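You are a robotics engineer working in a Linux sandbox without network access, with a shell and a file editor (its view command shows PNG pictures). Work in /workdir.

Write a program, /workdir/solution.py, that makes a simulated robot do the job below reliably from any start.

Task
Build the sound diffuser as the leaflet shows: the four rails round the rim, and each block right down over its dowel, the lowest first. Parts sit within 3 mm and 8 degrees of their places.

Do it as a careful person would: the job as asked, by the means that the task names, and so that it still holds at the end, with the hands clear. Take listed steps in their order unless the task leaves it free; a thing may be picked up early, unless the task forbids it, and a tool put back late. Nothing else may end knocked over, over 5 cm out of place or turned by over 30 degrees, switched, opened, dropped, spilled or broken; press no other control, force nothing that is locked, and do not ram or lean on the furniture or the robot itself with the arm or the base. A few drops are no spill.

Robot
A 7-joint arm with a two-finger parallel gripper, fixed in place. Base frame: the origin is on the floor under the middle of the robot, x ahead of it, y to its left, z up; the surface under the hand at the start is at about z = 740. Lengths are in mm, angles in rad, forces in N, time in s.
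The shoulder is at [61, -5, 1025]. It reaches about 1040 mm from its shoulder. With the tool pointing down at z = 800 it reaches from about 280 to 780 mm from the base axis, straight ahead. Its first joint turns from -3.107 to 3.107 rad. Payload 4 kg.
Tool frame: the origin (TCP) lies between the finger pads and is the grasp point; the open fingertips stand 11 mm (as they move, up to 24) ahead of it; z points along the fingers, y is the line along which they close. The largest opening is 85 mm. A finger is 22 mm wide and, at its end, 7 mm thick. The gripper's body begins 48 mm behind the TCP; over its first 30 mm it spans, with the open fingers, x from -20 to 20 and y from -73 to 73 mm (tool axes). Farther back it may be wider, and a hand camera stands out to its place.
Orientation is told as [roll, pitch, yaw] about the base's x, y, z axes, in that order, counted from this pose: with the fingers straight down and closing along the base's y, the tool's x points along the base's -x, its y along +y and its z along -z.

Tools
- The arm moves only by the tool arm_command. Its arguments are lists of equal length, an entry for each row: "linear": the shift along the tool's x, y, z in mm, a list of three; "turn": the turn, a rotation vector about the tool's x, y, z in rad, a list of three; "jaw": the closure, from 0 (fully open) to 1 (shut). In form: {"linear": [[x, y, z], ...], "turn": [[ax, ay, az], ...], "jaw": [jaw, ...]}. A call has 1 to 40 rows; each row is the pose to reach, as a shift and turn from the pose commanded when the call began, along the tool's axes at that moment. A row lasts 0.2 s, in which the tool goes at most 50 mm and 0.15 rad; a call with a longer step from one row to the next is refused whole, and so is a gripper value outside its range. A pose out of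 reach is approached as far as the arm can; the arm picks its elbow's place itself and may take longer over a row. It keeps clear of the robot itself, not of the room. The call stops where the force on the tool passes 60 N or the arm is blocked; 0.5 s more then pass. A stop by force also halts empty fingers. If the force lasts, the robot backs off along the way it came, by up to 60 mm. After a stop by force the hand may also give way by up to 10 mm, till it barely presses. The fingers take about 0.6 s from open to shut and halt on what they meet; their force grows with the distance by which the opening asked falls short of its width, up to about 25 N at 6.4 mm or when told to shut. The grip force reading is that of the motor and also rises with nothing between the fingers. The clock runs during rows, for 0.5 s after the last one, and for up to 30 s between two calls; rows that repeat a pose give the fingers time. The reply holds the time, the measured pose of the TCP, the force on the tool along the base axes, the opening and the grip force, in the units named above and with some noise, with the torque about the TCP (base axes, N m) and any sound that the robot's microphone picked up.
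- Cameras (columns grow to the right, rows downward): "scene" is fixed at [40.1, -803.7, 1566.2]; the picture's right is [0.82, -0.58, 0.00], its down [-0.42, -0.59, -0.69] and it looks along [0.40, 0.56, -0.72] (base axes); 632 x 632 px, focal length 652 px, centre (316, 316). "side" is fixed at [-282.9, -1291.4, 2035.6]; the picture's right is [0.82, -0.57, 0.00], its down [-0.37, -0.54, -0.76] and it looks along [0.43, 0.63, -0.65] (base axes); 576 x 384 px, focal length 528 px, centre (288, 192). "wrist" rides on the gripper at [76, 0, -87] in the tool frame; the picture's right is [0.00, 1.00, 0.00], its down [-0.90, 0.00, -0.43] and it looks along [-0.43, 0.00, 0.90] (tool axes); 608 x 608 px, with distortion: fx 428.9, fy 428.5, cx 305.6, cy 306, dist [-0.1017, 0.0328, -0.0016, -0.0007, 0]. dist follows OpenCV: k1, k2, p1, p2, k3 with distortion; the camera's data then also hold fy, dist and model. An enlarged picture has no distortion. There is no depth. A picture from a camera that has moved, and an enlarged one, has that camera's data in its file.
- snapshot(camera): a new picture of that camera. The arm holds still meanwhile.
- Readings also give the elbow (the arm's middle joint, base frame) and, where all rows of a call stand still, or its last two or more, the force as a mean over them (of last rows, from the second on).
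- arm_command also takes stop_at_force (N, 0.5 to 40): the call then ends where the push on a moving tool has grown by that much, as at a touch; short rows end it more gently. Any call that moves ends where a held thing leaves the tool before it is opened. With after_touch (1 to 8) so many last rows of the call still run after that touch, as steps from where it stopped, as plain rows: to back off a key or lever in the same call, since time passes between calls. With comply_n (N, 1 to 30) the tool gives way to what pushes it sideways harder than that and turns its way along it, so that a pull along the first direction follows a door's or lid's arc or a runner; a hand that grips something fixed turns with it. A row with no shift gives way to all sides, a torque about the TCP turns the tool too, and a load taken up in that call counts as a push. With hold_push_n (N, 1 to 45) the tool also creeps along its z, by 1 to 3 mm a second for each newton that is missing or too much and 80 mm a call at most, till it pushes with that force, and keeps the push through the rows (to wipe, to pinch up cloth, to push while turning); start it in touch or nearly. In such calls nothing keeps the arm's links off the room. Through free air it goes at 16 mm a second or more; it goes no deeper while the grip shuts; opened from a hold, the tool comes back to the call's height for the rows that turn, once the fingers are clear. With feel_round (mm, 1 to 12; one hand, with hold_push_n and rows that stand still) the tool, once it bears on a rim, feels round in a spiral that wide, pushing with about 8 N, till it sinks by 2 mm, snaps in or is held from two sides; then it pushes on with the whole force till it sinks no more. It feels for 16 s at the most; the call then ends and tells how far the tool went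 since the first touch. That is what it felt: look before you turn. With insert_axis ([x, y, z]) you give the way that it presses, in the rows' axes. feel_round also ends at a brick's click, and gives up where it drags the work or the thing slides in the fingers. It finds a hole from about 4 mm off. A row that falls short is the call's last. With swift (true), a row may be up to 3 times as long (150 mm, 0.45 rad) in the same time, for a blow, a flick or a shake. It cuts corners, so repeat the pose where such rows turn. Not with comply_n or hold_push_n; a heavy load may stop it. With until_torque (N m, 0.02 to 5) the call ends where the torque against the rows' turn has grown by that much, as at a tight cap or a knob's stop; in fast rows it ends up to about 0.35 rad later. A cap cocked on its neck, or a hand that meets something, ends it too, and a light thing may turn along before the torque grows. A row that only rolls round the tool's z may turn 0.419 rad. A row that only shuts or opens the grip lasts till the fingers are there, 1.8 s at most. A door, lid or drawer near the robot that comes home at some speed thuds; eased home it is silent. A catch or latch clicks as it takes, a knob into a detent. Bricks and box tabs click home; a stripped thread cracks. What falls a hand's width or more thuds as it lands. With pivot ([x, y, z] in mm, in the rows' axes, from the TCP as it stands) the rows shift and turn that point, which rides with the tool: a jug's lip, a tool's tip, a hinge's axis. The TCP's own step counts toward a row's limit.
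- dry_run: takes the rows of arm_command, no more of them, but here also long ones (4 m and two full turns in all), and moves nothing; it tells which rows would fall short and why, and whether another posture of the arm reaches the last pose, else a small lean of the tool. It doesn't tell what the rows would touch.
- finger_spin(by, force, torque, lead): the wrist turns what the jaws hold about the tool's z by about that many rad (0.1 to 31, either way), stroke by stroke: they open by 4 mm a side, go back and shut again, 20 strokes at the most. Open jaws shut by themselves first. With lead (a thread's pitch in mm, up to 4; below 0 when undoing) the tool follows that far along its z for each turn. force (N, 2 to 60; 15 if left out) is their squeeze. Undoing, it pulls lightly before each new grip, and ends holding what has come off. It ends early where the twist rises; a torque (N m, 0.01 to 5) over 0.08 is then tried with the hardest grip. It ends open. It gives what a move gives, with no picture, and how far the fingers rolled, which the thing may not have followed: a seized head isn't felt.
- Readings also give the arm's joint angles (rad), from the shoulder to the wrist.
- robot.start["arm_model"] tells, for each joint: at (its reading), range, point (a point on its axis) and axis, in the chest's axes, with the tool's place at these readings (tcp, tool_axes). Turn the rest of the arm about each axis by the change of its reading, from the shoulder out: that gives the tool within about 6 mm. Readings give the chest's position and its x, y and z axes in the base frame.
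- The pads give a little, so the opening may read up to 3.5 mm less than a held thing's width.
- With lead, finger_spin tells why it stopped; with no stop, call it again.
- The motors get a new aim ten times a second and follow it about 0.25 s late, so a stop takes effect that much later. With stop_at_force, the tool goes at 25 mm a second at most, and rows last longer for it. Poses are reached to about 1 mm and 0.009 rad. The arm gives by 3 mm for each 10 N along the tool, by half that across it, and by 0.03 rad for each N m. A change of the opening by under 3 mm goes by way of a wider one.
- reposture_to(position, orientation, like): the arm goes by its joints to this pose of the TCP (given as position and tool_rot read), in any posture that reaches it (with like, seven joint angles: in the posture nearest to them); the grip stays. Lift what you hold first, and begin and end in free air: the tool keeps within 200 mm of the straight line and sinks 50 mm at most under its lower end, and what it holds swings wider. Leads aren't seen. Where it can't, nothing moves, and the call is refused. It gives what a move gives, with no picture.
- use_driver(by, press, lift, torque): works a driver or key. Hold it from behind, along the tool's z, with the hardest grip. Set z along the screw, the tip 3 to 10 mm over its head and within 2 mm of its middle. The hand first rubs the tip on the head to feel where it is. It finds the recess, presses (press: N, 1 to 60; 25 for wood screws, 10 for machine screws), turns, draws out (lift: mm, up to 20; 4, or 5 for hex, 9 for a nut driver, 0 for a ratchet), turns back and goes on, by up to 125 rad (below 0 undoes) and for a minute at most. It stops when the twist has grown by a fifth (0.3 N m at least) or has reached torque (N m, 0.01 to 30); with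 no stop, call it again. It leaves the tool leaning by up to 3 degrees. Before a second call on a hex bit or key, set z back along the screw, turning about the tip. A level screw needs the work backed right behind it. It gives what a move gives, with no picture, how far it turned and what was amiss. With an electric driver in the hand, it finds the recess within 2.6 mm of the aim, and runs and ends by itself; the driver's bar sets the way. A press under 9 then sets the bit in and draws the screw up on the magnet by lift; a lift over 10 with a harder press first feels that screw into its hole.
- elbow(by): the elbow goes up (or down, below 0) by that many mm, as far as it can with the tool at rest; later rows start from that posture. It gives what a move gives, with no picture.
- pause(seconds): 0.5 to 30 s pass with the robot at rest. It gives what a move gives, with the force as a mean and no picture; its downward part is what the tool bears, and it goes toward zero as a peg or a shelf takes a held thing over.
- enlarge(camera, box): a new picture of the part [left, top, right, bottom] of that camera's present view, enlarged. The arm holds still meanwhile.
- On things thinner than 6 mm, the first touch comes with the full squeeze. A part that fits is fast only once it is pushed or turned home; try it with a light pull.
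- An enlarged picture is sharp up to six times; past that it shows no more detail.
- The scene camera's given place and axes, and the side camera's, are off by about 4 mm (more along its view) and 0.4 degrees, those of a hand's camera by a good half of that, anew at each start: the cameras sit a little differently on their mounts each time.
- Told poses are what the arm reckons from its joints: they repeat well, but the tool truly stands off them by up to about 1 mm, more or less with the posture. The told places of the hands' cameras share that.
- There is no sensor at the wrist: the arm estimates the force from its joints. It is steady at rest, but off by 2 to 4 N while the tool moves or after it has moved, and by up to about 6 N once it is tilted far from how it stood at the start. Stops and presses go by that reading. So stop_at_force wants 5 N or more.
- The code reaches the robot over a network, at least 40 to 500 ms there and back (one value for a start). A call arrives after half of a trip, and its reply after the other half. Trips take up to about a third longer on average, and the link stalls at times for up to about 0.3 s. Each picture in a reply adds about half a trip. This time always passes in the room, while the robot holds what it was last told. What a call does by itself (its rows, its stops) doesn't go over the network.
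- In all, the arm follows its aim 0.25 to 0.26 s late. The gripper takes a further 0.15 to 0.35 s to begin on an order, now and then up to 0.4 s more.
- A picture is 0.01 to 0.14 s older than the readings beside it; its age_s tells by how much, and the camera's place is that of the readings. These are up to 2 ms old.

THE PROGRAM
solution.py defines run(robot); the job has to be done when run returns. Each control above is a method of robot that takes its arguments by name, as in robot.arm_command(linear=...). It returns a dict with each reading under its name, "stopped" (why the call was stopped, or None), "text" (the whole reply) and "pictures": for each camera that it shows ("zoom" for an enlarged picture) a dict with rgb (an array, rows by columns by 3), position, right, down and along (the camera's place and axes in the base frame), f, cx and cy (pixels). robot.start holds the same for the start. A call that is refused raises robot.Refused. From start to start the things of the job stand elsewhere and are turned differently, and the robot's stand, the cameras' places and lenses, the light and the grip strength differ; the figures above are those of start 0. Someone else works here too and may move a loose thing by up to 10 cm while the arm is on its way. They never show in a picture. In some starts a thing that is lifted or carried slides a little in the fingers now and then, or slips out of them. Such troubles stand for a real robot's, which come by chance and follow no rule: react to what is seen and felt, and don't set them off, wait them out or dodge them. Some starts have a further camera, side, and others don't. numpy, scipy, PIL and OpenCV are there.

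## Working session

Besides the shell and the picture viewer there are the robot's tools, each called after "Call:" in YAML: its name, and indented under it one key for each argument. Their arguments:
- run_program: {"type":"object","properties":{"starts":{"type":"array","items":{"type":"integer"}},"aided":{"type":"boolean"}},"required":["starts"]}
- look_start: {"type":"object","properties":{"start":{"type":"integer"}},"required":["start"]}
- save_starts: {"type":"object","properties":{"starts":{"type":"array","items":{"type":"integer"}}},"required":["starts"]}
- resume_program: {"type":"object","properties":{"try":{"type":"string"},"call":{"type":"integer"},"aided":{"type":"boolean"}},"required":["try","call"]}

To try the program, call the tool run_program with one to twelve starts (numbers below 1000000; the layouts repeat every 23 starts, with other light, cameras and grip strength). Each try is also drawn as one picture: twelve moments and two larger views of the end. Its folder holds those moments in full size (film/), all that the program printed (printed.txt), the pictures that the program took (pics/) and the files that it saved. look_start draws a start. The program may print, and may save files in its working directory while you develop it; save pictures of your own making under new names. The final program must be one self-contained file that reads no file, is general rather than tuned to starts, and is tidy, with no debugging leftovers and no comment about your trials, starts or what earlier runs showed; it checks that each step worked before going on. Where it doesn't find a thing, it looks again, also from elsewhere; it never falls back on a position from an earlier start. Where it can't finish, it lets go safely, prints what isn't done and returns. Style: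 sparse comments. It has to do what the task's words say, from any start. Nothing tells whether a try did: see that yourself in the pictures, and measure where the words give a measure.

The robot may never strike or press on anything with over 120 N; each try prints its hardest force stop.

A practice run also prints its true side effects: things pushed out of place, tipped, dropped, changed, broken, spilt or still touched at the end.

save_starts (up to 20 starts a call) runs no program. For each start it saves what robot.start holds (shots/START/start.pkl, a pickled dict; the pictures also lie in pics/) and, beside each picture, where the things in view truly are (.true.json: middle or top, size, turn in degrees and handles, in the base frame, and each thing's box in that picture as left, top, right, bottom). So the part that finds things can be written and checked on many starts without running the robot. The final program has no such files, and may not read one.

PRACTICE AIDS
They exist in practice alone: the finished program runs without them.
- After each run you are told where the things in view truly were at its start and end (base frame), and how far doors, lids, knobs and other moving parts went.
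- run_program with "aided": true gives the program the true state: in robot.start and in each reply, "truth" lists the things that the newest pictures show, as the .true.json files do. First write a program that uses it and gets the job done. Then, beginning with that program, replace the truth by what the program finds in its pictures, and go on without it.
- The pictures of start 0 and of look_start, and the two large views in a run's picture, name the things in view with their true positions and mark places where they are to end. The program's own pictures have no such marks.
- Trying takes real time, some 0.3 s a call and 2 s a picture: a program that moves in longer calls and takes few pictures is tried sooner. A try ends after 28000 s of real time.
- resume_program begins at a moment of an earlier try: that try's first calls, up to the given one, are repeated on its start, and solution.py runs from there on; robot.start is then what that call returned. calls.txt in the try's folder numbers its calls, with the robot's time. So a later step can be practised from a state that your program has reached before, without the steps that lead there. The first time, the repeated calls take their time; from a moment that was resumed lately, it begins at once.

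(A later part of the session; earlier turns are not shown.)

```bash
cd /workdir; sed -n 125,275p dev/p2_vision.py
```

```text
BLOOM = 0.3  # pixels by which white spreads over black


def box_marks(box, view):
    """Short pieces of the box's visible edges: middle, half span, a point inside, type and weight."""
    eye = box.pose.into(view.eye)
    scale = view.scale(box.p)
    slant = np.abs(np.abs(eye) - box.half) / norm(eye)
    rows = []
    for a, i, j in ((0, 1, 2), (1, 2, 0), (2, 0, 1)):
        for si, sj in itertools.product((-1, 1), repeat=2):
            sees_i, sees_j = si * eye[i] > box.half[i], sj * eye[j] > box.half[j]
            if not (sees_i or sees_j):
                continue
            length = 2 * box.half[a] * scale * np.sqrt(1 - (eye[a] / norm(eye)) ** 2)
            if length < 7:
                continue
            # A face seen nearly edge on brings two edges too close together to tell apart.
            thin = min(2 * box.half[j] * slant[i] * scale if sees_i else 9,
                       2 * box.half[i] * slant[j] * scale if sees_j else 9)
            if thin < 3 and sees_i and sees_j:
                continue
            count = int(np.clip(length / 9, 1, 4 + box.half[a] / 3))
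            span = 0.84 * box.half[a] / count
            corner = np.array([si, sj]) * box.half[[i, j]]
            bulge = unit(np.ones(2) if sees_i and sees_j else np.abs(corner - eye[[i, j]])[::-1])
            corner -= np.sign(corner) * ROUNDING * (1 - bulge)
            for k in range(count):
                row = np.zeros(11)
                row[[a, i, j]] = (2 * k + 1 - count) * span, *corner
                row[3 + a] = span
                row[6 + a] = row[a]
                row[9:] = (CREASE, 0.25) if sees_i and sees_j else (RIM, 1.0 if thin >= 3 else 0.3)
                rows.append(row)
    rows = np.array(rows).reshape(-1, 11)
    return np.c_[box.pose.out(rows[:, :3]), rows[:, 3:6] @ box.pose.R.T, box.pose.out(rows[:, 6:9]), rows[:, 9:]]


def dowel_marks(feet, view):
    """The same for the outlines of dowels."""
    angles = np.arange(12) * np.pi / 6
    outward = np.tile(np.c_[np.cos(angles), np.sin(angles), 0 * angles], (len(feet), 1))
    feet = np.repeat(feet, len(angles), axis=0)
    along = np.cross(UP, outward)
    sight = unit(feet - view.eye)
    across = unit(np.cross(along, sight))
    across *= np.sign((across * outward).sum(1))[:, None]
    rings = np.array([feet + r * outward + z * UP for r, z in DOWEL_RINGS])
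    points = rings[(unit(rings - view.eye) * across).sum(-1).argmax(0), np.arange(len(feet))]
    ones = np.ones(len(feet))
    return np.c_[points, 0.5 * along, points - 3 * outward, BRIGHT_RIM * ones, ones]


def find_edges(view, marks, reach, kind):
    """For each mark: its outward normal in the picture, the nearest good edge along it and its contrast."""
    points, spans, inside, types = marks[:, :3], marks[:, 3:6], marks[:, 6:9], marks[:, 9]
    line = view.project(points[:, None] + np.linspace(-1, 1, 5)[:, None] * spans[:, None])
    normal = unit((line[:, -1] - line[:, 0]) @ np.array([[0.0, 1.0], [-1.0, 0.0]]))
    normal *= np.where(((line[:, 2] - view.project(inside)) * normal).sum(1) < 0, -1, 1)[:, None]
    offsets = np.arange(-round(2 * reach) - 5, round(2 * reach) + 6) / 2
    grid = line[:, :, None] + offsets[:, None] * normal[:, None, None]
    profile = sample(view.rgb, grid).mean(1)
    slope = 2 * ndimage.gaussian_filter1d(profile, 1.3, axis=1, order=1, mode="nearest")
    steep = np.where((types == BRIGHT_RIM)[:, None], np.maximum(-slope[..., :2].mean(-1), 0),
                     norm(slope) / np.sqrt(3))
    contrast = steep / (ndimage.uniform_filter1d(profile.mean(-1), 9, axis=1) + 15)
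    merit = np.sqrt(contrast) * np.exp(-0.5 * (offsets / (0.9 * reach)) ** 2)
    if kind in ("rail", "orange", "teal", "brown"):
        like = sample(view.colour("warm" if kind in ("orange", "brown") else kind), grid).mean(1)
        within, beyond = np.roll(like, 4, axis=1), np.roll(like, -4, axis=1)
        merit *= np.where((types == RIM)[:, None], 0.15 + within * (1 - 0.6 * beyond),
                          0.15 + np.minimum(within, beyond))
    merit *= (steep >= np.roll(steep, 1, axis=1)) & (steep > np.roll(steep, -1, axis=1))
    best = merit[:, 5:-5].argmax(1) + 5
    rows = np.arange(len(marks))
    before, peak, after = (steep[rows, best + k] for k in (-1, 0, 1))
    offset = offsets[best] + 0.25 * np.clip((after - before) / np.maximum(2 * peak - before - after, 1e-6), -1, 1)
    inner, outer = (profile[rows, best + k].mean(-1) + 5 for k in (-4, 4))
    offset -= BLOOM * (inner - outer) / (inner + outer)
    return normal, line[:, 2] + offset[:, None] * normal, contrast[rows, best] * (merit[rows, best] > 0)


class Edges:
    """The edges that a view shows near some boxes and dowels; trust is the weight of each box."""

    def __init__(self, view, boxes, feet, others, reach, trust=None):
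        groups = [(box_marks(box, view), box, 1.0 if trust is None else trust[k]) for k, box in enumerate(boxes)]
        if len(feet):
            groups.append((dowel_marks(feet, view), None, 1.0))
        found = [np.zeros((0, 10))]
        for marks, box, weight in groups:
            screens = [b for b in list(boxes) + list(others) if b is not box]
            marks = marks[view.sees(marks[:, :3] + marks[:, 3:6], screens) & view.sees(marks[:, :3] - marks[:, 3:6], screens)]
            if len(marks):
                pixels = np.clip(reach * view.scale(marks[:, :3].mean(0)), 2.0, 40.0)
                normal, edge, contrast = find_edges(view, marks, pixels, box.kind if box else None)
                found.append(np.c_[marks[:, :3], normal, edge, contrast, weight * marks[:, 10], marks[:, 9]])
        found = np.vstack(found)
        self.view = view
        self.points, self.normal, self.edge = found[:, :3], found[:, 3:5], found[:, 5:7]
        self.contrast, self.type = found[:, 7], found[:, 9]
        self.weight = found[:, 8] * ramp(self.contrast, 0.008, 0.04)

    def misfit(self, motion=Pose(), camera=None):
        return ((self.view.project(motion.out(self.points), camera) - self.edge) * self.normal).sum(1)

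    def agreeing(self, tolerance=0.8):
        """Which marks have an edge within so many mm."""
        if not len(self.points):
            return np.zeros(0, bool)
        limit = max(1.0, tolerance * self.view.scale(self.points.mean(0)))
        return (np.abs(self.misfit()) < limit) & (self.contrast > 0.012)

    def sharpness(self):
        """The share of the outline that lies on an edge to a fraction of a pixel."""
        rim = self.type != CREASE
        close = np.exp(-0.5 * (self.misfit() / 0.6) ** 2) * (self.contrast > 0.012)
        return float(close[rim].sum() / (rim.sum() + 1))


def solve(misfit, weight, x, sigma, softness):
    """Robust least squares from x, with a prior about zero; parameters of no sigma stay as they are."""
    sigma = np.asarray(sigma, float)
    free = np.flatnonzero(sigma)
    x = x.copy()
    error = misfit(x)
    steps = 1e-3 * np.eye(len(x)) * sigma
    jacobian = np.array([(misfit(x + steps[k]) - error) * 1e3 for k in free]).T.reshape(len(error), len(free))
    prior, z = x[free] / sigma[free], np.zeros(len(free))
    for soft in (3 * softness, 2 * softness, softness, softness, softness):
        w = 4 * weight / (1 + ((error + jacobian @ z) / soft) ** 2) ** 1.5
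        normal = jacobian.T @ (w[:, None] * jacobian) + np.eye(len(free))
        z = -np.linalg.solve(normal, jacobian.T @ (w * error) + prior)
    x[free] += z * sigma[free]
    spread = np.zeros(len(x))
    spread[free] = np.sqrt(np.diag(np.linalg.inv(normal))) * sigma[free]
    return x, spread


def nudge(x):
    return Pose(x[:3], turn(x[3:6]))


def fit(views, boxes, sigma, reaches, others=(), feet=(), frame=None, trust=None):
    """The rigid motion that lays the boxes and dowels on their edges, and how uncertain it is.

    sigma tells how far they may be off along and about the frame's axes; reaches are search widths in mm.
    """
    frame = frame or Pose(boxes[0].p)
    back = frame.inverse()
    x, spread = np.zeros(6), np.array(sigma, float)
```

```bash
cd /workdir; cat dev/p3_arm.py dev/p4_bench.py
```

```text
# ---------------------------------------------------------------- the arm


class Trouble(Exception):
    """A step did not work."""


def wrist_roll(pose, stretch=724.0):
    """The last joint's angle with the elbow up; nan where the pose is out of reach."""
    fingers = pose.R[:, 2]
    span = pose.p - WRIST_BACK * fingers - SHOULDER
    distance, along = norm(span), unit(span)
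    if not 290 < distance < stretch or np.hypot(*span[:2]) < 200:
        return np.nan
    ahead = (distance ** 2 + FOREARM ** 2 - UPPER_ARM ** 2) / (2 * distance * FOREARM)
    forearm = ahead * along - np.sqrt(1 - ahead ** 2) * unit(UP - along[2] * along)
    if not 0.3 < np.arccos(forearm @ fingers) < 1.95:
        return np.nan
    hinge = np.cross(fingers, forearm)
    return np.arctan2(hinge @ pose.R[:, 0], hinge @ pose.R[:, 1]) * -1


def reachable(pose, stretch=724.0):
    return abs(wrist_roll(pose, stretch)) < 2.8


def to_ring(pose):
    """A pose of the hand as radius, bearing and height, with its yaw and lean counted from the bearing."""
    fingers, angle = pose.R[:, 2], bearing(pose.p)
    lean = unit(np.cross(fingers, UP)) * np.arccos(np.clip(-fingers[2], -1, 1))
    yaw = hand_yaw(Pose(R=turn(-lean) @ pose.R))
    return np.array([radius(pose.p), angle, pose.p[2], (yaw - angle) % (2 * np.pi), *(lean @ about_z(angle))[:2]])


def from_ring(x):
    return Pose(polar(*x[:3]), about_z(x[1]) @ turn([x[4], x[5], 0.0]) @ hand_axes(x[3]))


def raised(pose, body, floor):
    """The pose, lifted until no part of the body is under the floor."""
    corners = np.vstack([box.corners() for box in body])
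    return pose.shifted(UP * max(0.0, floor - pose.out(corners)[:, 2].min()))


def route(start, goal, body, floor, obstacles):
    """A way over the floor and round the obstacles, drawn in toward the robot and higher up where need be."""
    room = min(20.0, *(clearance(placed(body, pose), obstacles) - 1 for pose in (start, goal)))
    for inner, higher in ((2000, 0), (650, 0), (560, 0), (480, 0), (400, 0), (480, 100), (400, 180)):
        a, b = (to_ring(raised(pose, body, floor)) for pose in (start, goal))
        keys = [a] + [np.r_[min(x[0], inner), x[1], x[2] + higher, x[3:]] for x in (a, b)] + [b]
        path = [from_ring(a)]
        for x, y in zip(keys, keys[1:]):
            change = y - x
            count = int(np.ceil(max(norm(change[:3] * (1, max(x[0], y[0]), 1)) / 38,
                                    np.hypot(change[1] + change[3], norm(change[4:])) / 0.12)))
            path += [raised(from_ring(x + change * k / count), body, floor) for k in range(1, count + 1)]
        rolls = np.array([wrist_roll(pose, 731.0) for pose in path[1:]])
        if (np.abs(rolls) < 3.0).all() and (np.abs(np.diff(rolls)) < 1.0).all() and \
                all(clearance(placed(body, pose), obstacles) > room for pose in path):
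            return path + [goal]
    raise Trouble("no free way")


class Arm:
    """Rows count from the commanded pose, which is never told; aim is its estimate from the readings."""

    def __init__(self, robot):
        self.robot = robot
        self.jaw = 0.0
        self.read(robot.start)
        self.forget()

    def read(self, reply):
        self.pose = Pose(reply["position"], Rotation.from_euler("xyz", reply["tool_rot"]).as_matrix() @ DOWN)
        self.width, self.squeeze = reply["gripper_width"], reply["finger_force"]
        self.joints = np.array(reply["joint angles"])
        self.force = np.array(reply["ft_force"])
        self.stopped = reply["stopped"]

    def forget(self):
        self.aim = self.pose
        self.doubt = np.ones(2)  # of the aim's place and turn, in variances of a reading

    def send(self, rows, options):
        local = [self.aim.inverse() @ row for row in rows]
        reply = self.robot.arm_command(linear=[row.p.tolist() for row in local],
                                       turn=[turn_of(row.R).tolist() for row in local],
                                       jaw=[self.jaw] * len(rows), **options)
        self.read(reply)
        goal = rows[-1]
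        miss, twist = self.pose.p - goal.p, turn_of(self.pose.R @ goal.R.T)
        trace("  move", reply["t"], len(rows), goal.p, "miss", miss, twist * 1000, "F", self.force, self.width, reply["finger_force"], self.joints.round(1), options, (self.stopped or "")[:70])  # dev
        if self.stopped or norm(miss) > 5 or norm(twist) > 0.03:
            self.forget()
            return False
        self.doubt += (0.1 + (norm(local[-1].p) / 200) ** 2, 0.03)
        gain = self.doubt / (self.doubt + 1)
        self.aim = Pose(goal.p + gain[0] * miss, turn(gain[1] * twist) @ goal.R)
        self.doubt = gain
        return True

    def follow(self, path, step=42.0, guard=None, **options):
        """Goes through the poses, a step to a row; False if it was stopped or fell short."""
        if guard:
            options["stop_at_force"] = guard
        rows, last = [], self.aim
        for pose in path:
            count = int(max(norm(pose.p - last.p) / step, norm(turn_of(pose.R @ last.R.T)) / 0.13)) + 1
            rows += [last.toward(pose, k / count) for k in range(1, count + 1)]
            last = pose
        while rows:
            count = 1
            while count < min(40, len(rows)) and norm(turn_of(rows[count].R @ self.aim.R.T)) < 2.9:
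                count += 1
            if not self.send(rows[:count], options):
                return False
            rows = rows[count:]
        return True

    def rise(self, by, step=12.0):
        return self.follow([self.aim.shifted(by * UP)], step)

    def open_to(self, width):
        self.jaw = float(np.clip(1 - width / OPENING, 0, 1))
        self.follow([self.aim] * 3)

    def straighten(self):
        """Brings the elbow back up where it has swung aside."""
        if abs(self.joints[2]) > 0.45:
            self.read(self.robot.elbow(by=150))
            self.forget()
            trace("  elbow", self.joints)  # dev

    def home(self):
        """The elbow-up posture, above and near the robot."""
        place = polar(400, bearing(self.pose.p), 1100)
        self.follow([Pose((*self.pose.p[:2], max(self.pose.p[2], 1000)), self.aim.R), Pose(place, self.aim.R)])
        roll = float(np.clip(self.joints[6], -2.5, 2.5))
        axes = hand_axes(bearing(place) + np.pi + roll)
        self.read(self.robot.reposture_to(
            position=place.tolist(), orientation=Rotation.from_matrix(axes @ DOWN).as_euler("xyz").tolist(),
            like=[float(bearing(place)), 0.15, 0.0, 1.55, 0.0, 1.45, roll]))
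        self.forget()
        trace("  home", self.joints)  # dev


# ---------------------------------------------------------------- keeping track of things

SIGHT = np.array([-np.sin(0.2), 0.0, np.cos(0.2)])  # a line of sight clear of the fingers, in the tool frame
HELD_FAST = (1.5, 0.3, 0.5, 0.005, 0.003, 0.005)
HELD_LOOSELY = (5.0, 0.5, 5.0, 0.008, 0.12, 0.008)
ON_TABLE = (5.0, 5.0, 0.6, 0.002, 0.002, 0.04)
SEATED = (0.7, 0.7, 0.0, 0.0, 0.0, 0.04)
ASKEW = (2.0, 2.0, 3.0, 0.03, 0.03, 0.06)


def kit_bearing(robot):
    """Where the kit lies as seen from the robot, by its teal blocks in the scene camera's picture."""
    view = View(robot.start["pictures"]["scene"])
    teal = cv2.erode(np.uint8(view.red < -0.4), np.ones((2, 2)))
    pixels = np.argwhere(teal)[:, ::-1]
    spots = view.on_level(pixels, TABLE + 40) if len(pixels) else np.zeros((0, 3))
    spots = spots[radius(spots) < 1000]
    if len(spots) < 20:
        return bearing(robot.start["position"])
    return float(np.percentile(bearing(spots.T), (10, 90)).mean())


class Bench:
    """What stands where, as far as the pictures have shown."""

    def __init__(self, robot):
        self.robot = robot
        self.arm = Arm(robot)
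        self.mount = Pose()
        self.grey = None
        self.board = self.leaflet = None
        self.held = None  # in the tool frame
        self.loose = []
        self.seated = {}  # by kind and quarter

    def assembly(self):
        return [self.board] + list(self.seated.values()) if self.board else []

    def sheets(self):
        return [self.leaflet] if self.leaflet else []

    def things(self, but=None):
        return [box for box in self.assembly() + self.sheets() + self.loose if box is not but]

    def in_hand(self, view):
        return [self.held.moved(view.tool)] if self.held else []

    def open_places(self, kinds=STEPS):
        return [(kind, quarter) for kind in kinds for quarter in range(4) if (kind, quarter) not in self.seated]

    def bare_dowels(self):
        return np.vstack([np.zeros((0, 3))] + [dowel_feet(self.board, *key) for key in self.open_places()])

    def skyline(self):
        """The height at which the hand and its load pass over every part."""
        if not self.leaflet:
            return TABLE + LEAFLET_SIZE[1]
        return max([TABLE + SIZES["brown"][2]] + [box.top for box in self.things(but=self.leaflet)]) + 14

    def body(self):
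        return hand_boxes(self.arm.width) + ([self.held] if self.held else [])

    def travel(self, goal):
        """Lifts the hand over everything and takes it to the goal, or as near above it as the skyline allows."""
        arm, body, floor = self.arm, self.body(), self.skyline()
        goal = raised(goal, body, floor)
        start = raised(arm.aim, body, floor)
        if start.p[2] > arm.aim.p[2] + 2 and not arm.follow([start], 20.0):
            raise Trouble("the hand was held up as it rose")
        arm.straighten()
        if not arm.follow(route(arm.aim, goal, body, floor, self.sheets())):
            raise Trouble("the hand was held up on its way")

    def look(self):
        picture = self.robot.snapshot(camera="wrist")["pictures"]["wrist"]
        known = self.things() + ([self.held.moved(self.arm.pose)] if self.held else [])
        view = View(picture, self.mount, self.arm.width, known, self.grey)
        self.grey = view.grey
        keep(self, picture)  # dev
        return view

    def look_at(self, target, distance, yaws=None):
        """Views of a spot, one for each yaw of the hand from which it can be seen; by default just one."""
        if yaws is None:
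            now = np.clip(to_ring(self.arm.pose)[3], 0.5, 2 * np.pi - 0.5)
            choices = [sorted([now, 0.5, 1.6, np.pi, 4.7, 5.78], key=lambda yaw: abs(yaw - now))]
        else:
            choices = [[yaw] for yaw in yaws]
        views = []
        for choice in choices:
            for yaw, lean in itertools.product(choice, (0.0, 0.15, 0.3, -0.15, 0.45, 0.6)):
                axes = from_ring([0.0, bearing(target), 0.0, yaw, 0.0, -lean]).R
                pose = raised(Pose(target - axes @ (CAMERA.p + distance * SIGHT), axes), self.body(), self.skyline())
                if reachable(pose) and radius(pose.p) < 740 and clearance(placed(self.body(), pose), self.sheets()) > 35:
                    self.travel(pose)
                    views.append(self.look())
                    break
        return views

    def sweep(self, middle, offsets, r, distance):
        """Views along an arc about the robot, begun at its nearer end."""
        angles = middle + np.array(offsets)
        if abs(angles[-1] - bearing(self.arm.pose.p)) < abs(angles[0] - bearing(self.arm.pose.p)):
            angles = angles[::-1]
        yaw = 0.5 if to_ring(self.arm.pose)[3] < np.pi else 2 * np.pi - 0.5
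        return [view for angle in angles for view in self.look_at(polar(r, angle, TABLE), distance, [yaw])]

    def overview(self, middle):
        return (self.sweep(middle, (-0.9, -0.45, 0.0, 0.45, 0.85), 470, 460)
                + self.sweep(middle, (-0.65, -0.25, 0.15, 0.5), 790, 500))

    def set_mount(self, views, board):
        showing = [view for view in views if view.sees(all_dowels(board)).sum() > 5]
        self.mount, board, agreement = calibrate(showing, board, self.loose, self.mount)
        for view in views:
            view.pose = view.told @ self.mount
        trace("mount", self.mount.p, turn_of(self.mount.R) * 1000, "board", board.p, board.pose.yaw, agreement, len(showing))  # dev
        return board if agreement > 0.5 else None

    def survey(self):
        """Finds the board, the leaflet and the parts, and how the wrist camera truly sits."""
        self.arm.home()
        middle = kit_bearing(self.robot)
        for shift in (0.0, 0.2, -0.9, 0.9):
            views = self.overview(middle + shift)
            board = find_board(views)
            self.board = board and self.set_mount(views, board)
            if self.board:
                break
        else:
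            raise Trouble("the board is not to be seen")
        scene = View(self.robot.snapshot(camera="scene")["pictures"]["scene"])
        behind = self.board.p + about_z(bearing(self.board.p)) @ (250, 0, 50)
        self.leaflet = find_leaflet([scene] + [view for view in views if view.sees(behind[None])[0]], self.board)
        trace("leaflet", self.leaflet.p, self.leaflet.quality)  # dev
        self.take_stock(views)
        for attempt in range(3):
            yaws = (0.5, 1.5, 2.6, 3.7, 4.8, 5.78)[::1 if to_ring(self.arm.pose)[3] < np.pi else -1]
            close = [view for k, yaw in enumerate(yaws)
                     for view in self.look_at(self.board.p, (250, 330)[k % 2], [yaw])]
            board = find_board(close)
            board = board and self.set_mount(close, board)
            if board:
                self.board = board
                break
        else:
            raise Trouble("the board can't be measured")
        for view in views:
            view.pose = view.told @ self.mount
        self.take_stock(views + close)

    def compare(self, views):
        """Refines the loose parts by the views; returns those that have gone and those that have come."""
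        gone = []
        for part in self.loose:
            others = self.things(but=part) + self.in_hand(views[-1])
            showing = [view for view in views if visible(view, part, others) > 0.45]
            if showing:
                found = part.moved(fit(showing, [part], FLAT, (4.0, 2.0, 1.0), others)[0])
                seen, part.quality = rate(showing, found, others)
                if part.quality > 0.5:
                    part.pose = found.pose
                elif part.quality < 0.3 and seen > 0.6:
                    gone.append(part)
        known = [box for box in self.things() if box not in gone] + self.in_hand(views[-1])
        new = [box for kind in STEPS for view in views for box in guesses(view, kind, known, TABLE)]
        come = pick_out(views, new, known)
        if gone or come:  # dev
            trace("stock: gone", [(b.kind, b.p.round(), round(b.quality, 2)) for b in gone], "come", [(b.kind, b.p.round(), round(b.quality, 2)) for b in come])  # dev
        return gone, come

    def take_stock(self, views):
        gone, come = self.compare(views)
        self.loose = [part for part in self.loose if part not in gone] + come
        return bool(gone or come)

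    def missing(self):
        parts = self.loose + list(self.seated.values()) + ([self.held] if self.held else [])
        return [kind for kind in STEPS if sum(part.kind == kind for part in parts) < 4]

    def search(self, spot):
        """Looks round a spot, and over the whole table if a part stays missing; tells whether anything changed."""
        spot = np.array([spot[0], spot[1], TABLE])
        views = self.look_at(spot, 380, sorted((0.7, 2.2, 4.1, 5.6), reverse=bool(to_ring(self.arm.pose)[3] > np.pi)))
        changed = self.take_stock(views)
        if self.missing():
            changed |= self.take_stock(views + self.overview(bearing(self.board.p)))
        return changed

    def sight_held(self, view):
        """Measures how the part sits in the fingers; it is taken to have slid only where that fits clearly better."""
        def settle(shift, sigma, reaches):
            box = self.held.moved(view.tool @ nudge(shift))
            box = box.moved(fit([view], [box], sigma, reaches, frame=view.tool)[0])
            box.quality = Edges(view, [box], (), (), 1.0).sharpness() * likeness(view, box)
            return box

        best = settle(np.zeros(6), HELD_FAST, (1.5, 0.8))
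        needed = best.quality + 0.12
        for x, z, pitch in itertools.product((0, -7, 7), (0, 7, -7), (0, 0.2, -0.2)):
            if best.quality > 0.78:
                break
            box = settle([x, 0, z, 0, pitch, 0], HELD_LOOSELY, (4.0, 2.5, 1.2, 0.8))
            if box.quality > max(needed, best.quality):
                best = box
        held = best.moved(view.tool.inverse())
        trace("held", held.kind, round(needed - 0.12, 2), round(best.quality, 2), "shift", held.p - self.held.p, turn_of(held.pose.R @ self.held.pose.R.T) * 1000)  # dev
        if best.quality < 0.3:
            raise Trouble("the part in the hand can't be made out")
        self.held = held
        return best

    def sight_board(self, view, near):
        """Measures the board, with all that is seated on it, most closely about a spot."""
        screens = self.loose + self.in_hand(view)
        trust = [1.0] + [0.2] * len(self.seated)
        best = 0.0, Pose()
        # Edges repeat all over the board, so each search is a narrow one, from a start of its own.
        for x, y in sorted(itertools.product(range(-6, 7, 2), repeat=2), key=lambda shift: np.hypot(*shift))[:29]:
            start = Pose((x, y, 0.0))
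            motion = fit([view], placed(self.assembly(), start), ON_TABLE, (1.6, 1.0, 0.8), screens,
                         start.out(self.bare_dowels()), Pose(near), trust)[0] @ start
            edges = Edges(view, placed(self.assembly(), motion), motion.out(self.bare_dowels()), screens, 1.5)
            agreement = edges.agreeing().sum() / (len(edges.points) + 5)
            if agreement > best[0]:
                best = agreement, motion
            if agreement > 0.8:
                break
        agreement, motion = best
        trace("board", round(agreement, 2), (x, y), "shift", motion.out(near) - near, turn_of(motion.R) * 1000)  # dev
        if agreement < 0.6:
            raise Trouble("the board is not where it was")
        for box in self.assembly():
            box.pose = motion @ box.pose
```

```bash
cd /workdir; cat dev/p5_plan.py dev/p6_job.py dev/hook.py dev/build.py
```

```text
# ---------------------------------------------------------------- planning

ROOM = 2.5  # the least gap between the hand and anything else
PAD = 9.0  # from a fingertip to where it bears


class Grasp:
    def __init__(self, part, pose, width, cost):
        self.part = part
        self.held = part.moved(pose.inverse())
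        self.width, self.cost = width, cost
        self.opening = width + 14

    @property
    def pose(self):
        return self.part.pose @ self.held.pose.inverse()


def grip_width(held):
    return 2 * held.half[np.abs(held.pose.R[1]).argmax()]


def lowest(boxes):
    return min(box.bottom for box in boxes)


def crowding(room):
    return 0.5 * max(0.0, 9 - room)


def in_sight(held, width):
    """Whether the wrist camera sees enough of a part in the hand: a rail's end, or a block's side."""
    if held.kind != "rail":
        return np.abs(held.pose.into(CAMERA.p)[:2]).max() > held.half[0] + 14
    ends = held.pose.out(held.half * [(1, 0, 1), (-1, 0, 1)])
    local = CAMERA.into(ends)
    return ((np.abs(local[:, 1]) < 0.62 * local[:, 2]) & ~hidden(ends, CAMERA.p, finger_boxes(width))).any()


def pinches(part, pitches):
    """Ways to take a part between the pads, the plainest first."""
    R, half = part.pose.R, part.half
    upward = np.abs(R[2]).argmax()
    level = [k for k in range(3) if k != upward]
    found = []
    for (across, along), side in itertools.product((level, level[::-1]), (-1, 1)):
        width = 2 * half[across]
        if width > 40:
            continue
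        forward = unit(np.cross(R[:, across], UP)) * side
        forward = unit(forward - (forward @ R[:, upward]) * R[:, upward])
        top = R[:, upward] * np.sign(R[2, upward])
        shifts = [(0.0, 0.0)]
        if half[along] > 60:
            shifts = [(s, abs(s + 25) / 60 + abs(s) / 50) for s in (-80, -55, -25, 0, 25, 55, 80)]
        sinks = [(s, abs(s - 14) / 8) for s in (14, 10, 7, 4.5, 2)]
        if half[upward] > 60:
            sinks += [(s, 1 + s / 80) for s in (35, 70)]
        for pitch, (shift, off), (sink, shallow) in itertools.product(pitches, shifts, sinks):
            if 2 * half[upward] - sink - PAD * np.cos(pitch) - 11 * abs(np.sin(pitch)) < 6:
                continue
            axes = np.c_[forward, np.cross(top, forward), top] @ hand_axes(0.0, pitch)
            bearing_point = part.p + shift * forward + (half[upward] - sink) * top
            pose = Pose(bearing_point - (fingertip(width) - PAD) * axes[:, 2], axes)
            found.append(Grasp(part, pose, width, off + shallow + (8 if pitch > 0 else 5) * abs(pitch)))
    return sorted(found, key=lambda grasp: grasp.cost)


def hand_room(pose, width, opening, obstacles):
    return clearance(placed(hand_boxes(opening) + finger_boxes(width), pose), obstacles)


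def workable(pose, body, floor):
    """Whether the arm reaches the pose, and the one above it from which it travels."""
    return reachable(pose) and reachable(raised(pose, body, floor), 729.0)


def spins(box):
    """The poses in which a part fills the same place."""
    count = 2 if box.kind == "rail" else 4
    return [box.pose @ Pose(R=about_z(2 * np.pi * k / count)) for k in range(count)]


def way_in(place, seated):
    """Offsets by which a part passes its neighbours' tops and comes down on its dowel: sideways, and height."""
    near = [box for box in seated if clearance([place], [box]) < 4]
    levels = np.array([2 * box.half[2] for box in near])
    steps = np.arange(-2.4, 2.5, 0.3)
    offsets = np.array([(x, y, 0.0) for x in steps for y in steps]) @ place.pose.R.T
    way, height = [], np.inf
    if near:
        gap = gaps([place.at(place.pose.shifted(offset)) for offset in offsets], near)
        for level in np.unique(levels)[::-1]:
            meeting = gap[:, levels == level].min(1)
            beside = gap[:, levels > level].min(1, initial=1.0)
            score = np.minimum(meeting, 2.4) + 2 * np.minimum(beside - 0.1, 0) - 0.15 * norm(offsets)
            offset = offsets[score.argmax()]
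            way += [offset + UP * min(height, level + 3), offset + UP * (level - 1.5)]
            height = level - 1.5
    return way + [UP * (DOWEL_HEIGHT + 4), UP * -2.5]


def steps_to_upright(part):
    """How many quarter turns between the pads it takes to bring the hole down."""
    up = part.pose.R[2]
    if abs(up[2]) > 0.7:
        return 0 if up[2] > 0 else 2
    return 2 if part.kind == "rail" and abs(up[1]) > 0.7 else 1


def resting(held):
    """The attitudes in which a part can be set down from the hand, with the pads upright."""
    across = np.abs(held.pose.R[1]).argmax()
    for upward, sign in itertools.product(range(3), (-1, 1)):
        if upward != across:
            up, side = sign * np.eye(3)[upward], np.eye(3)[across] * np.sign(held.pose.R[1, across])
            if (held.pose.R @ up)[2] < -0.3:
                yield np.array([np.cross(side, up), side, up])


def pulls(rail):
    """Ways to draw a rail nearer with two fingertips behind it, along a line or an arc: the rail's poses."""
    inward = rail.pose.R[:, 1] * np.sign(rail.pose.R[:, 1] @ (SHOULDER - rail.p))
    along = np.cross(inward, UP)
    for length in range(30, 220, 15):
        for arc in (1e5, 400, -400, 200, -200, 120, -120):
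            centre = Pose(rail.p + arc * along)
            yield [centre @ Pose(R=about_z(-s / arc)) @ centre.inverse() for s in np.linspace(0, length, 7)]


def hooks(rail):
    """Poses of the open hand, tilted outward, with its fingertips just behind a rail."""
    outward = rail.pose.R[:, 1] * np.sign(rail.pose.R[:, 1] @ (rail.p - SHOULDER))
    for tilt, aside in itertools.product(np.arange(0.1, 0.8, 0.08), (0, 25, -25)):
        axes = hand_axes(np.arctan2(-outward[1], -outward[0]), -tilt)
        corner = rail.p + aside * axes[:, 1] + UP * (TABLE + 6 - rail.p[2])
        pose = Pose(corner - axes @ (-11, 0, fingertip(OPENING)), axes)
        for behind in range(12, 50, 1):
            if clearance(placed(hand_boxes(OPENING), pose.shifted(behind * outward)), [rail]) > 3:
                yield pose.shifted(behind * outward)
                break


# ---------------------------------------------------------------- the job

PITCHES = (0.0, -0.12, 0.12, -0.25, 0.25, -0.38, -0.5, -0.62, -0.75, -0.88)
STEEP = (0.5, -0.5, 0.65, -0.65, 0.8, -0.8, 0.92, -0.92, 1.05, -1.05)
TOUCH, PUSH = 7.0, 18.0  # N
RETRIES = ((0, 0, 0), (0, 0, 0), (0.8, 0, 0), (-0.8, 0, 0), (0, 0.8, 0), (0, -0.8, 0))  # in the tool frame


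class Job(Bench):
    def obstacles(self, but=None):
        """The things, with the space that the leaflet leans over."""
        x, y, _ = self.leaflet.p
        away = about_z(self.leaflet.pose.yaw)
        stand = Box(Pose((x, y, TABLE + 60) + away @ (60, 0, 0), away), (120, LEAFLET_SIZE[0], 120))
        return self.things(but) + [stand]

    def seats(self, held, but=None):
        """Ways to bring a part held like this to a place: cost, quarter and the tool's pose."""
        found, width = [], grip_width(held)
        body = hand_boxes(width) + [held]
        dowels = [Box(Pose(foot + UP * DOWEL_HEIGHT / 2, self.board.pose.R), (7, 7, DOWEL_HEIGHT))
                  for foot in self.bare_dowels()]
        for kind, quarter in self.open_places([held.kind]):
            for pose in spins(place_on(self.board, kind, quarter)):
                pose = pose @ held.pose.inverse()
                if workable(pose, body, self.skyline()) and reachable(pose.shifted(40 * UP), 720.0):
                    room = min(hand_room(pose, width, width + 6, self.obstacles(but)) - 1,
                               hand_room(pose, width, width + 6, dowels) + 1)
                    if room > ROOM - 1:
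                        outward = unit(pose.p - self.board.p)[:2] @ pose.R[:2, 0]
                        found.append((crowding(room + 3) - 0.4 * outward - radius(pose.p) / 200
                                      + max(0.0, abs(wrist_roll(pose)) - 2.3), quarter, pose))
        return found

    def best_grasp(self, part, suits, pitches=PITCHES, obstacles=None):
        """The best way to take a part, of those that suit what is to be done with it."""
        obstacles = self.obstacles(but=part) if obstacles is None else obstacles
        best = None
        for grasp in pinches(part, pitches):
            if best and grasp.cost >= best.cost:
                break
            pose, width = grasp.pose, grasp.width
            hand = hand_boxes(width + 9)
            if not workable(pose, hand + [grasp.held], self.skyline()) or lowest(placed(hand, pose)) < TABLE + 5 \
                    or clearance(hand, [grasp.held]) < 4:
                continue
            rooms = {margin: hand_room(pose, width, width + margin, obstacles) for margin in (16, 9)}
            margin = min(rooms, key=lambda m: crowding(rooms[m]) - m / 7)
            grasp.opening = width + margin
            grasp.cost += crowding(rooms[margin]) + (margin < 16) + max(0.0, abs(wrist_roll(pose)) - 2.3)
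            if rooms[margin] > ROOM and not (best and grasp.cost >= best.cost) and suits(grasp):
                best = grasp
        return best

    def fits_a_place(self, grasp):
        return grasp.part.upright and in_sight(grasp.held, grasp.width) and self.seats(grasp.held, grasp.part)

    def free_spot(self, held, steps, but=None):
        """A roomy spot within easy reach for a part held like this, so many quarter turns from upright at most."""
        obstacles, width = self.obstacles(but), grip_width(held)
        body = hand_boxes(width) + [held]
        for attitude in sorted(resting(held), key=lambda R: steps_to_upright(held.at(Pose(R=R)))):
            if steps_to_upright(held.at(Pose(R=attitude))) > steps:
                break
            height = np.abs(attitude[2]) @ held.half
            spots = [held.at(Pose(polar(r, angle, TABLE + height), about_z(angle + yaw) @ attitude))
                     for r in range(380, 700, 35) for angle in bearing(self.board.p) + np.arange(-1.2, 1.21, 0.08)
                     for yaw in np.arange(8) * np.pi / 4]
            spots = [spot for spot in spots if self.on_table(spot)]
            if not spots:
                continue
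            room = gaps(spots, obstacles).min(1)
            merit = np.minimum(room, 70) - np.array([abs(radius(spot.p) - 520) / 10 for spot in spots])
            if but:
                merit -= 100 * (gaps(spots, [but])[:, 0] < 15) * (steps == steps_to_upright(but))
            for k in np.argsort(-merit)[:150]:
                pose = spots[k].pose @ held.pose.inverse()
                if room[k] > 22 and workable(pose, body, self.skyline()) and lowest(placed(body[:-1], pose)) > TABLE + 4 \
                        and hand_room(pose, width, width + 12, obstacles) > 2 * ROOM:
                    return spots[k]
        return None

    def on_table(self, box):
        """Whether a box lies within the outline of where things have stood."""
        return all(cv2.pointPolygonTest(self.outline, (float(x), float(y)), True) > -15
                   for x, y, _ in box.corners()[[0, 3, 5, 6]])

    def plan_pull(self, rail):
        """The hand's way that draws a rail out of reach near enough to be taken."""
        obstacles = self.obstacles(but=rail)
        hand = hand_boxes(OPENING)
        starts = [pose for pose in hooks(rail) if workable(pose, hand, self.skyline())]
        for motions in pulls(rail):
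            swept = [rail.moved(motion) for motion in motions]
            if clearance(swept, obstacles) < min(10.0, clearance([rail], obstacles) - 1):
                continue
            short = rail.moved(motions[-2])
            if not any(workable(grasp.pose, hand + [grasp.held], self.skyline()) for grasp in pinches(short, PITCHES[:8])):
                continue
            for start in starts:
                way = [motion @ start for motion in motions]
                if all(reachable(pose) and clearance(placed(hand, pose), obstacles) > 2 * ROOM for pose in way):
                    if self.best_grasp(short, lambda grasp: True, obstacles=obstacles):
                        return way, swept[-1]
                    break
        return None

    def next_move(self, kind):
        """The next thing to do toward seating a part of this kind."""
        parts = sorted((part for part in self.loose if part.kind == kind), key=lambda part: radius(part.p))
        grasps = [grasp for grasp in (self.best_grasp(part, self.fits_a_place) for part in parts) if grasp]
        if grasps:
            return lambda: self.take(min(grasps, key=lambda grasp: grasp.cost)) and self.seat()
        for part in parts:
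            move = self.plan_shift(part)
            if move:
                return move
        for part in parts:
            pull = kind == "rail" and part.upright and radius(part.p) > 650 and self.plan_pull(part)
            if pull:
                return lambda: self.pull(part, *pull)
        for part in parts:
            near = [box for box in self.loose if box is not part and clearance([part], [box]) < 110]
            for box in sorted(near, key=lambda box: clearance([part], [box]) - box.top / 2):
                move = self.plan_shift(box)
                if move:
                    return move
        raise Trouble(f"no {kind} part can be taken")

    def plan_shift(self, part):
        """Setting a part down elsewhere, nearer to upright if it isn't."""
        steps = steps_to_upright(part)
        for aim in range(max(0, steps - 1), steps + 1):
            spots = {}

            def suits(grasp):
                key = tuple(np.round(grasp.held.pose.R, 1).ravel())
                if key not in spots:
                    spots[key] = self.free_spot(grasp.held, aim, part)
                return spots[key]

            grasp = self.best_grasp(part, suits, PITCHES if aim == steps else STEEP)
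            if grasp:
                return lambda: self.take(grasp) and self.set_down(aim, part)
        return None

    def undisturbed(self, part):
        """Looks whether the part and its surroundings are as thought; if not, finds out how they are."""
        view = self.look()
        gone, come = self.compare([view])
        trace("part", round(part.quality, 2))  # dev
        if part.quality > (0.25 if self.checked else 0.5) and (self.checked or not (gone or come)):
            return True
        self.checked = not self.search(part.p)
        return False

    def take(self, grasp):
        arm, part = self.arm, grasp.part
        trace("take", part.kind, part.p, "ring", to_ring(grasp.pose), "held", grasp.held.p, "open", grasp.opening, round(grasp.cost, 1))  # dev
        arm.jaw = 0.0
        self.travel(grasp.pose)
        if not self.undisturbed(part):
            return False
        arm.open_to(grasp.opening)
        above = raised(grasp.pose, finger_boxes(grasp.opening), part.top + 12)
        for last in (False, True):
            if hand_room(grasp.pose, grasp.width, grasp.opening, self.obstacles(but=part)) < ROOM - 1.5:
                return False
            goal = grasp.pose if last else above
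            if not arm.follow([Pose((*goal.p[:2], arm.aim.p[2]), goal.R), goal], 4.0 if last else 8.0, TOUCH):
                raise Trouble("the hand met something on its way down")
            if not last and not self.undisturbed(part):
                return False
        self.loose.remove(part)
        self.checked = False
        arm.open_to(0.0)
        if abs(arm.width - grasp.width + 1) > 3.5:
            raise Trouble("the fingers did not close on the part")
        self.held = grasp.held
        if not arm.rise(25.0, 6.0):
            raise Trouble("the part did not come up")
        return True

    def let_go(self):
        """Opens the fingers a little and lifts them off the part."""
        arm, part = self.arm, self.held.moved(self.arm.pose)
        arm.open_to(arm.width + 7)
        self.held = None
        arm.follow([raised(arm.aim, finger_boxes(arm.width), part.top + 15)], 6.0)
        return part

    def seat(self):
        arm, kind = self.arm, self.held.kind
        seats = self.seats(self.held)
        if not seats:
            return self.set_down(0)
        _, quarter, goal = min(seats, key=lambda seat: seat[0])
        trace("seat", kind, quarter, to_ring(goal))  # dev

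        def measure():
            view = self.look()
            self.sight_held(view)
            self.sight_board(view, place_on(self.board, kind, quarter))
            place = place_on(self.board, kind, quarter)
            poses = [pose @ self.held.pose.inverse() for pose in spins(place)]
            return min(poses, key=lambda pose: norm(turn_of(pose.R @ goal.R.T))), way_in(place, list(self.seated.values()))

        self.travel(goal)
        goal, way = measure()
        for aside in RETRIES:
            entry = goal.shifted(way[0] + 5 * UP)
            if not arm.follow([Pose((*entry.p[:2], max(arm.aim.p[2], entry.p[2])), entry.R), entry], 8.0, TOUCH):
                raise Trouble("the part met something on its way down")
            goal, way = measure()
            trace("way", [w.round(1).tolist() for w in way])  # dev
            tried = goal.shifted(goal.R @ aside)
            arm.follow([tried.shifted(offset) for offset in [way[0] + 4 * UP] + way], 1.8, PUSH)
            part = self.sight_held(self.look())
            off = place_on(self.board, kind, quarter).pose.into(part.p)
            trace("reached", kind, aside, off, "by tool", arm.pose.p - goal.p)  # dev
            if off[2] < 3 and norm(off[:2]) < 3:
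                break
            arm.rise(max(way[0][2] + 5 - off[2], 3), 6.0)
        else:
            raise Trouble(f"the {kind} part does not go down")
        part = self.let_go()
        view = self.look()
        self.loose.append(part)
        self.sight_board(view, part)
        self.loose.remove(part)
        place = place_on(self.board, kind, quarter)
        free = place.moved(fit([view], [place], ASKEW, (2.5, 1.2, 0.8), self.things())[0])  # dev
        part = place.moved(fit([view], [place], SEATED, (2.5, 1.2, 0.8), self.things())[0])
        trace("seated", kind, place.pose.into(part.p), round(wrap(part.pose.yaw - place.pose.yaw, np.pi / 2) * 1000), "free", place.pose.into(free.p), np.array(judge(view, part, self.things())), round(Edges(view, [part], (), self.things(), 1.0).sharpness(), 2))  # dev
        self.seated[kind, quarter] = part
        return True

    def set_down(self, steps, origin=None):
        arm = self.arm
        for attempt in range(3):
            spot = self.free_spot(self.held, steps, origin) or self.free_spot(self.held, 2)
            if not spot:
                raise Trouble("there is no room on the table")
            trace("set down", spot.p, to_ring(spot.pose @ self.held.pose.inverse()))  # dev
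            self.travel(spot.pose @ self.held.pose.inverse())
            view = self.look()
            self.sight_held(view)
            if not self.take_stock([view]) or clearance([spot], self.things()) > 22:
                break
        goal = spot.pose @ self.held.pose.inverse()
        arm.follow([Pose((*goal.p[:2], arm.aim.p[2]), goal.R), goal.shifted(8 * UP)], 8.0, TOUCH)
        arm.follow([goal.shifted(-3 * UP)], 1.6, TOUCH)
        if arm.pose.p[2] > goal.p[2] + 4:
            raise Trouble("the part met something on its way down")
        self.let_go()
        self.loose.append(spot)
        return True

    def pull(self, rail, way, result):
        arm, told = self.arm, rail.pose
        trace("pull", rail.p, result.p, to_ring(way[0]), to_ring(way[-1]))  # dev
        arm.jaw = 0.0
        self.travel(way[0])
        if not self.undisturbed(rail):
            return False
        motion = rail.pose @ told.inverse()
        way = [motion @ pose for pose in way]
        if not arm.follow([Pose((*way[0].p[:2], arm.aim.p[2]), way[0].R), way[0]], 5.0, TOUCH):
            raise Trouble("the hand met something on its way down")
        drawn = arm.follow(way[1:], 4.0, 2 * TOUCH)
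        rail.pose = arm.pose @ way[0].inverse() @ rail.pose.shifted(-4 * unit(way[1].p - way[0].p))
        arm.follow([arm.aim.shifted(-6 * unit(way[-1].p - way[-2].p))], 3.0)
        self.checked = False
        self.search(rail.p)
        return drawn

    def recover(self):
        """Frees the hand after a step that went wrong, and looks how things stand."""
        arm, spot = self.arm, self.arm.pose.p
        arm.follow([arm.aim] * 3)
        self.checked = False
        if self.held and abs(arm.width - grip_width(self.held) + 1) < 3.5:
            return self.set_down(0)
        self.held = None
        if arm.jaw == 1 and arm.width > 5:
            arm.open_to(arm.width + 7)
        arm.follow([raised(arm.aim, self.body(), self.skyline())], 10.0)
        arm.open_to(OPENING)
        self.search(spot)

    def build(self):
        self.survey()
        self.checked = False
        self.outline = cv2.convexHull(np.float32(np.vstack([box.corners() for box in self.things(but=self.leaflet)])[:, :2]))
        setbacks = 0
        for _ in range(40):
            if not self.open_places() or setbacks > 4:
                break
            try:
                self.next_move(self.open_places()[0][0])()
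            except Trouble as trouble:
                trace("TROUBLE", trouble)  # dev
                setbacks += 1
                self.recover()
        self.look_at(self.board.p + 50 * UP, 280, (0.7, 2.2, 4.1, 5.6))


def run(robot):
    job = Job(robot)
    try:
        job.build()
    except Trouble as trouble:
        print("Trouble:", trouble)
        trace("Trouble", trouble)  # dev
        job.look()  # dev
    keep(job, None)  # dev
    print(len(job.seated), "seated")


import pickle as _pk, time as _tm
np.set_printoptions(suppress=True, precision=2, linewidth=400)
_LOG = {"n": 0, "t0": _tm.time(), "f": None}
_LIMIT = 2400
def trace(*a):
    if _tm.time() - _LOG["t0"] > _LIMIT: raise SystemExit("dev watchdog")
    if _LOG["f"] is None: _LOG["f"] = open("trace.txt", "w")
    print("%5.0f" % (_tm.time() - _LOG["t0"]), *a, file=_LOG["f"], flush=True)
def _flat(b):
    return b and (b.pose.p, b.pose.R, b.half, b.kind, b.quality)
def keep(b, picture):
    if picture is not None:
        picture = dict(picture, rgb=cv2.imencode(".png", np.ascontiguousarray(picture["rgb"]))[1])
    state = dict(picture=picture, width=b.arm.width, mount=(b.mount.p, b.mount.R), grey=b.grey, board=_flat(b.board), leaflet=_flat(b.leaflet),
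                 held=_flat(b.held), loose=[_flat(x) for x in b.loose], seated={k: _flat(v) for k, v in b.seated.items()}, pose=(b.arm.pose.p, b.arm.pose.R))
    with open("kept.pkl", "ab") as f: _pk.dump(state, f)
    trace("picture", _LOG["n"])
    _LOG["n"] += 1
import sys,glob,re
src=''.join(open(f).read() for f in sorted(glob.glob('/workdir/dev/p[0-9]_*.py')))
if 'final' in sys.argv:
    src=''.join(l for l in src.splitlines(True) if not l.rstrip().endswith('# dev'))
    assert 'trace(' not in src and 'keep(self' not in src
else:
    src+=open('/workdir/dev/hook.py').read()
    for a in sys.argv[1:]: src+=open(a).read()
compile(src,'solution.py','exec')
open('/workdir/solution.py','w').write(src)
print(len(src.splitlines()),'lines')
```

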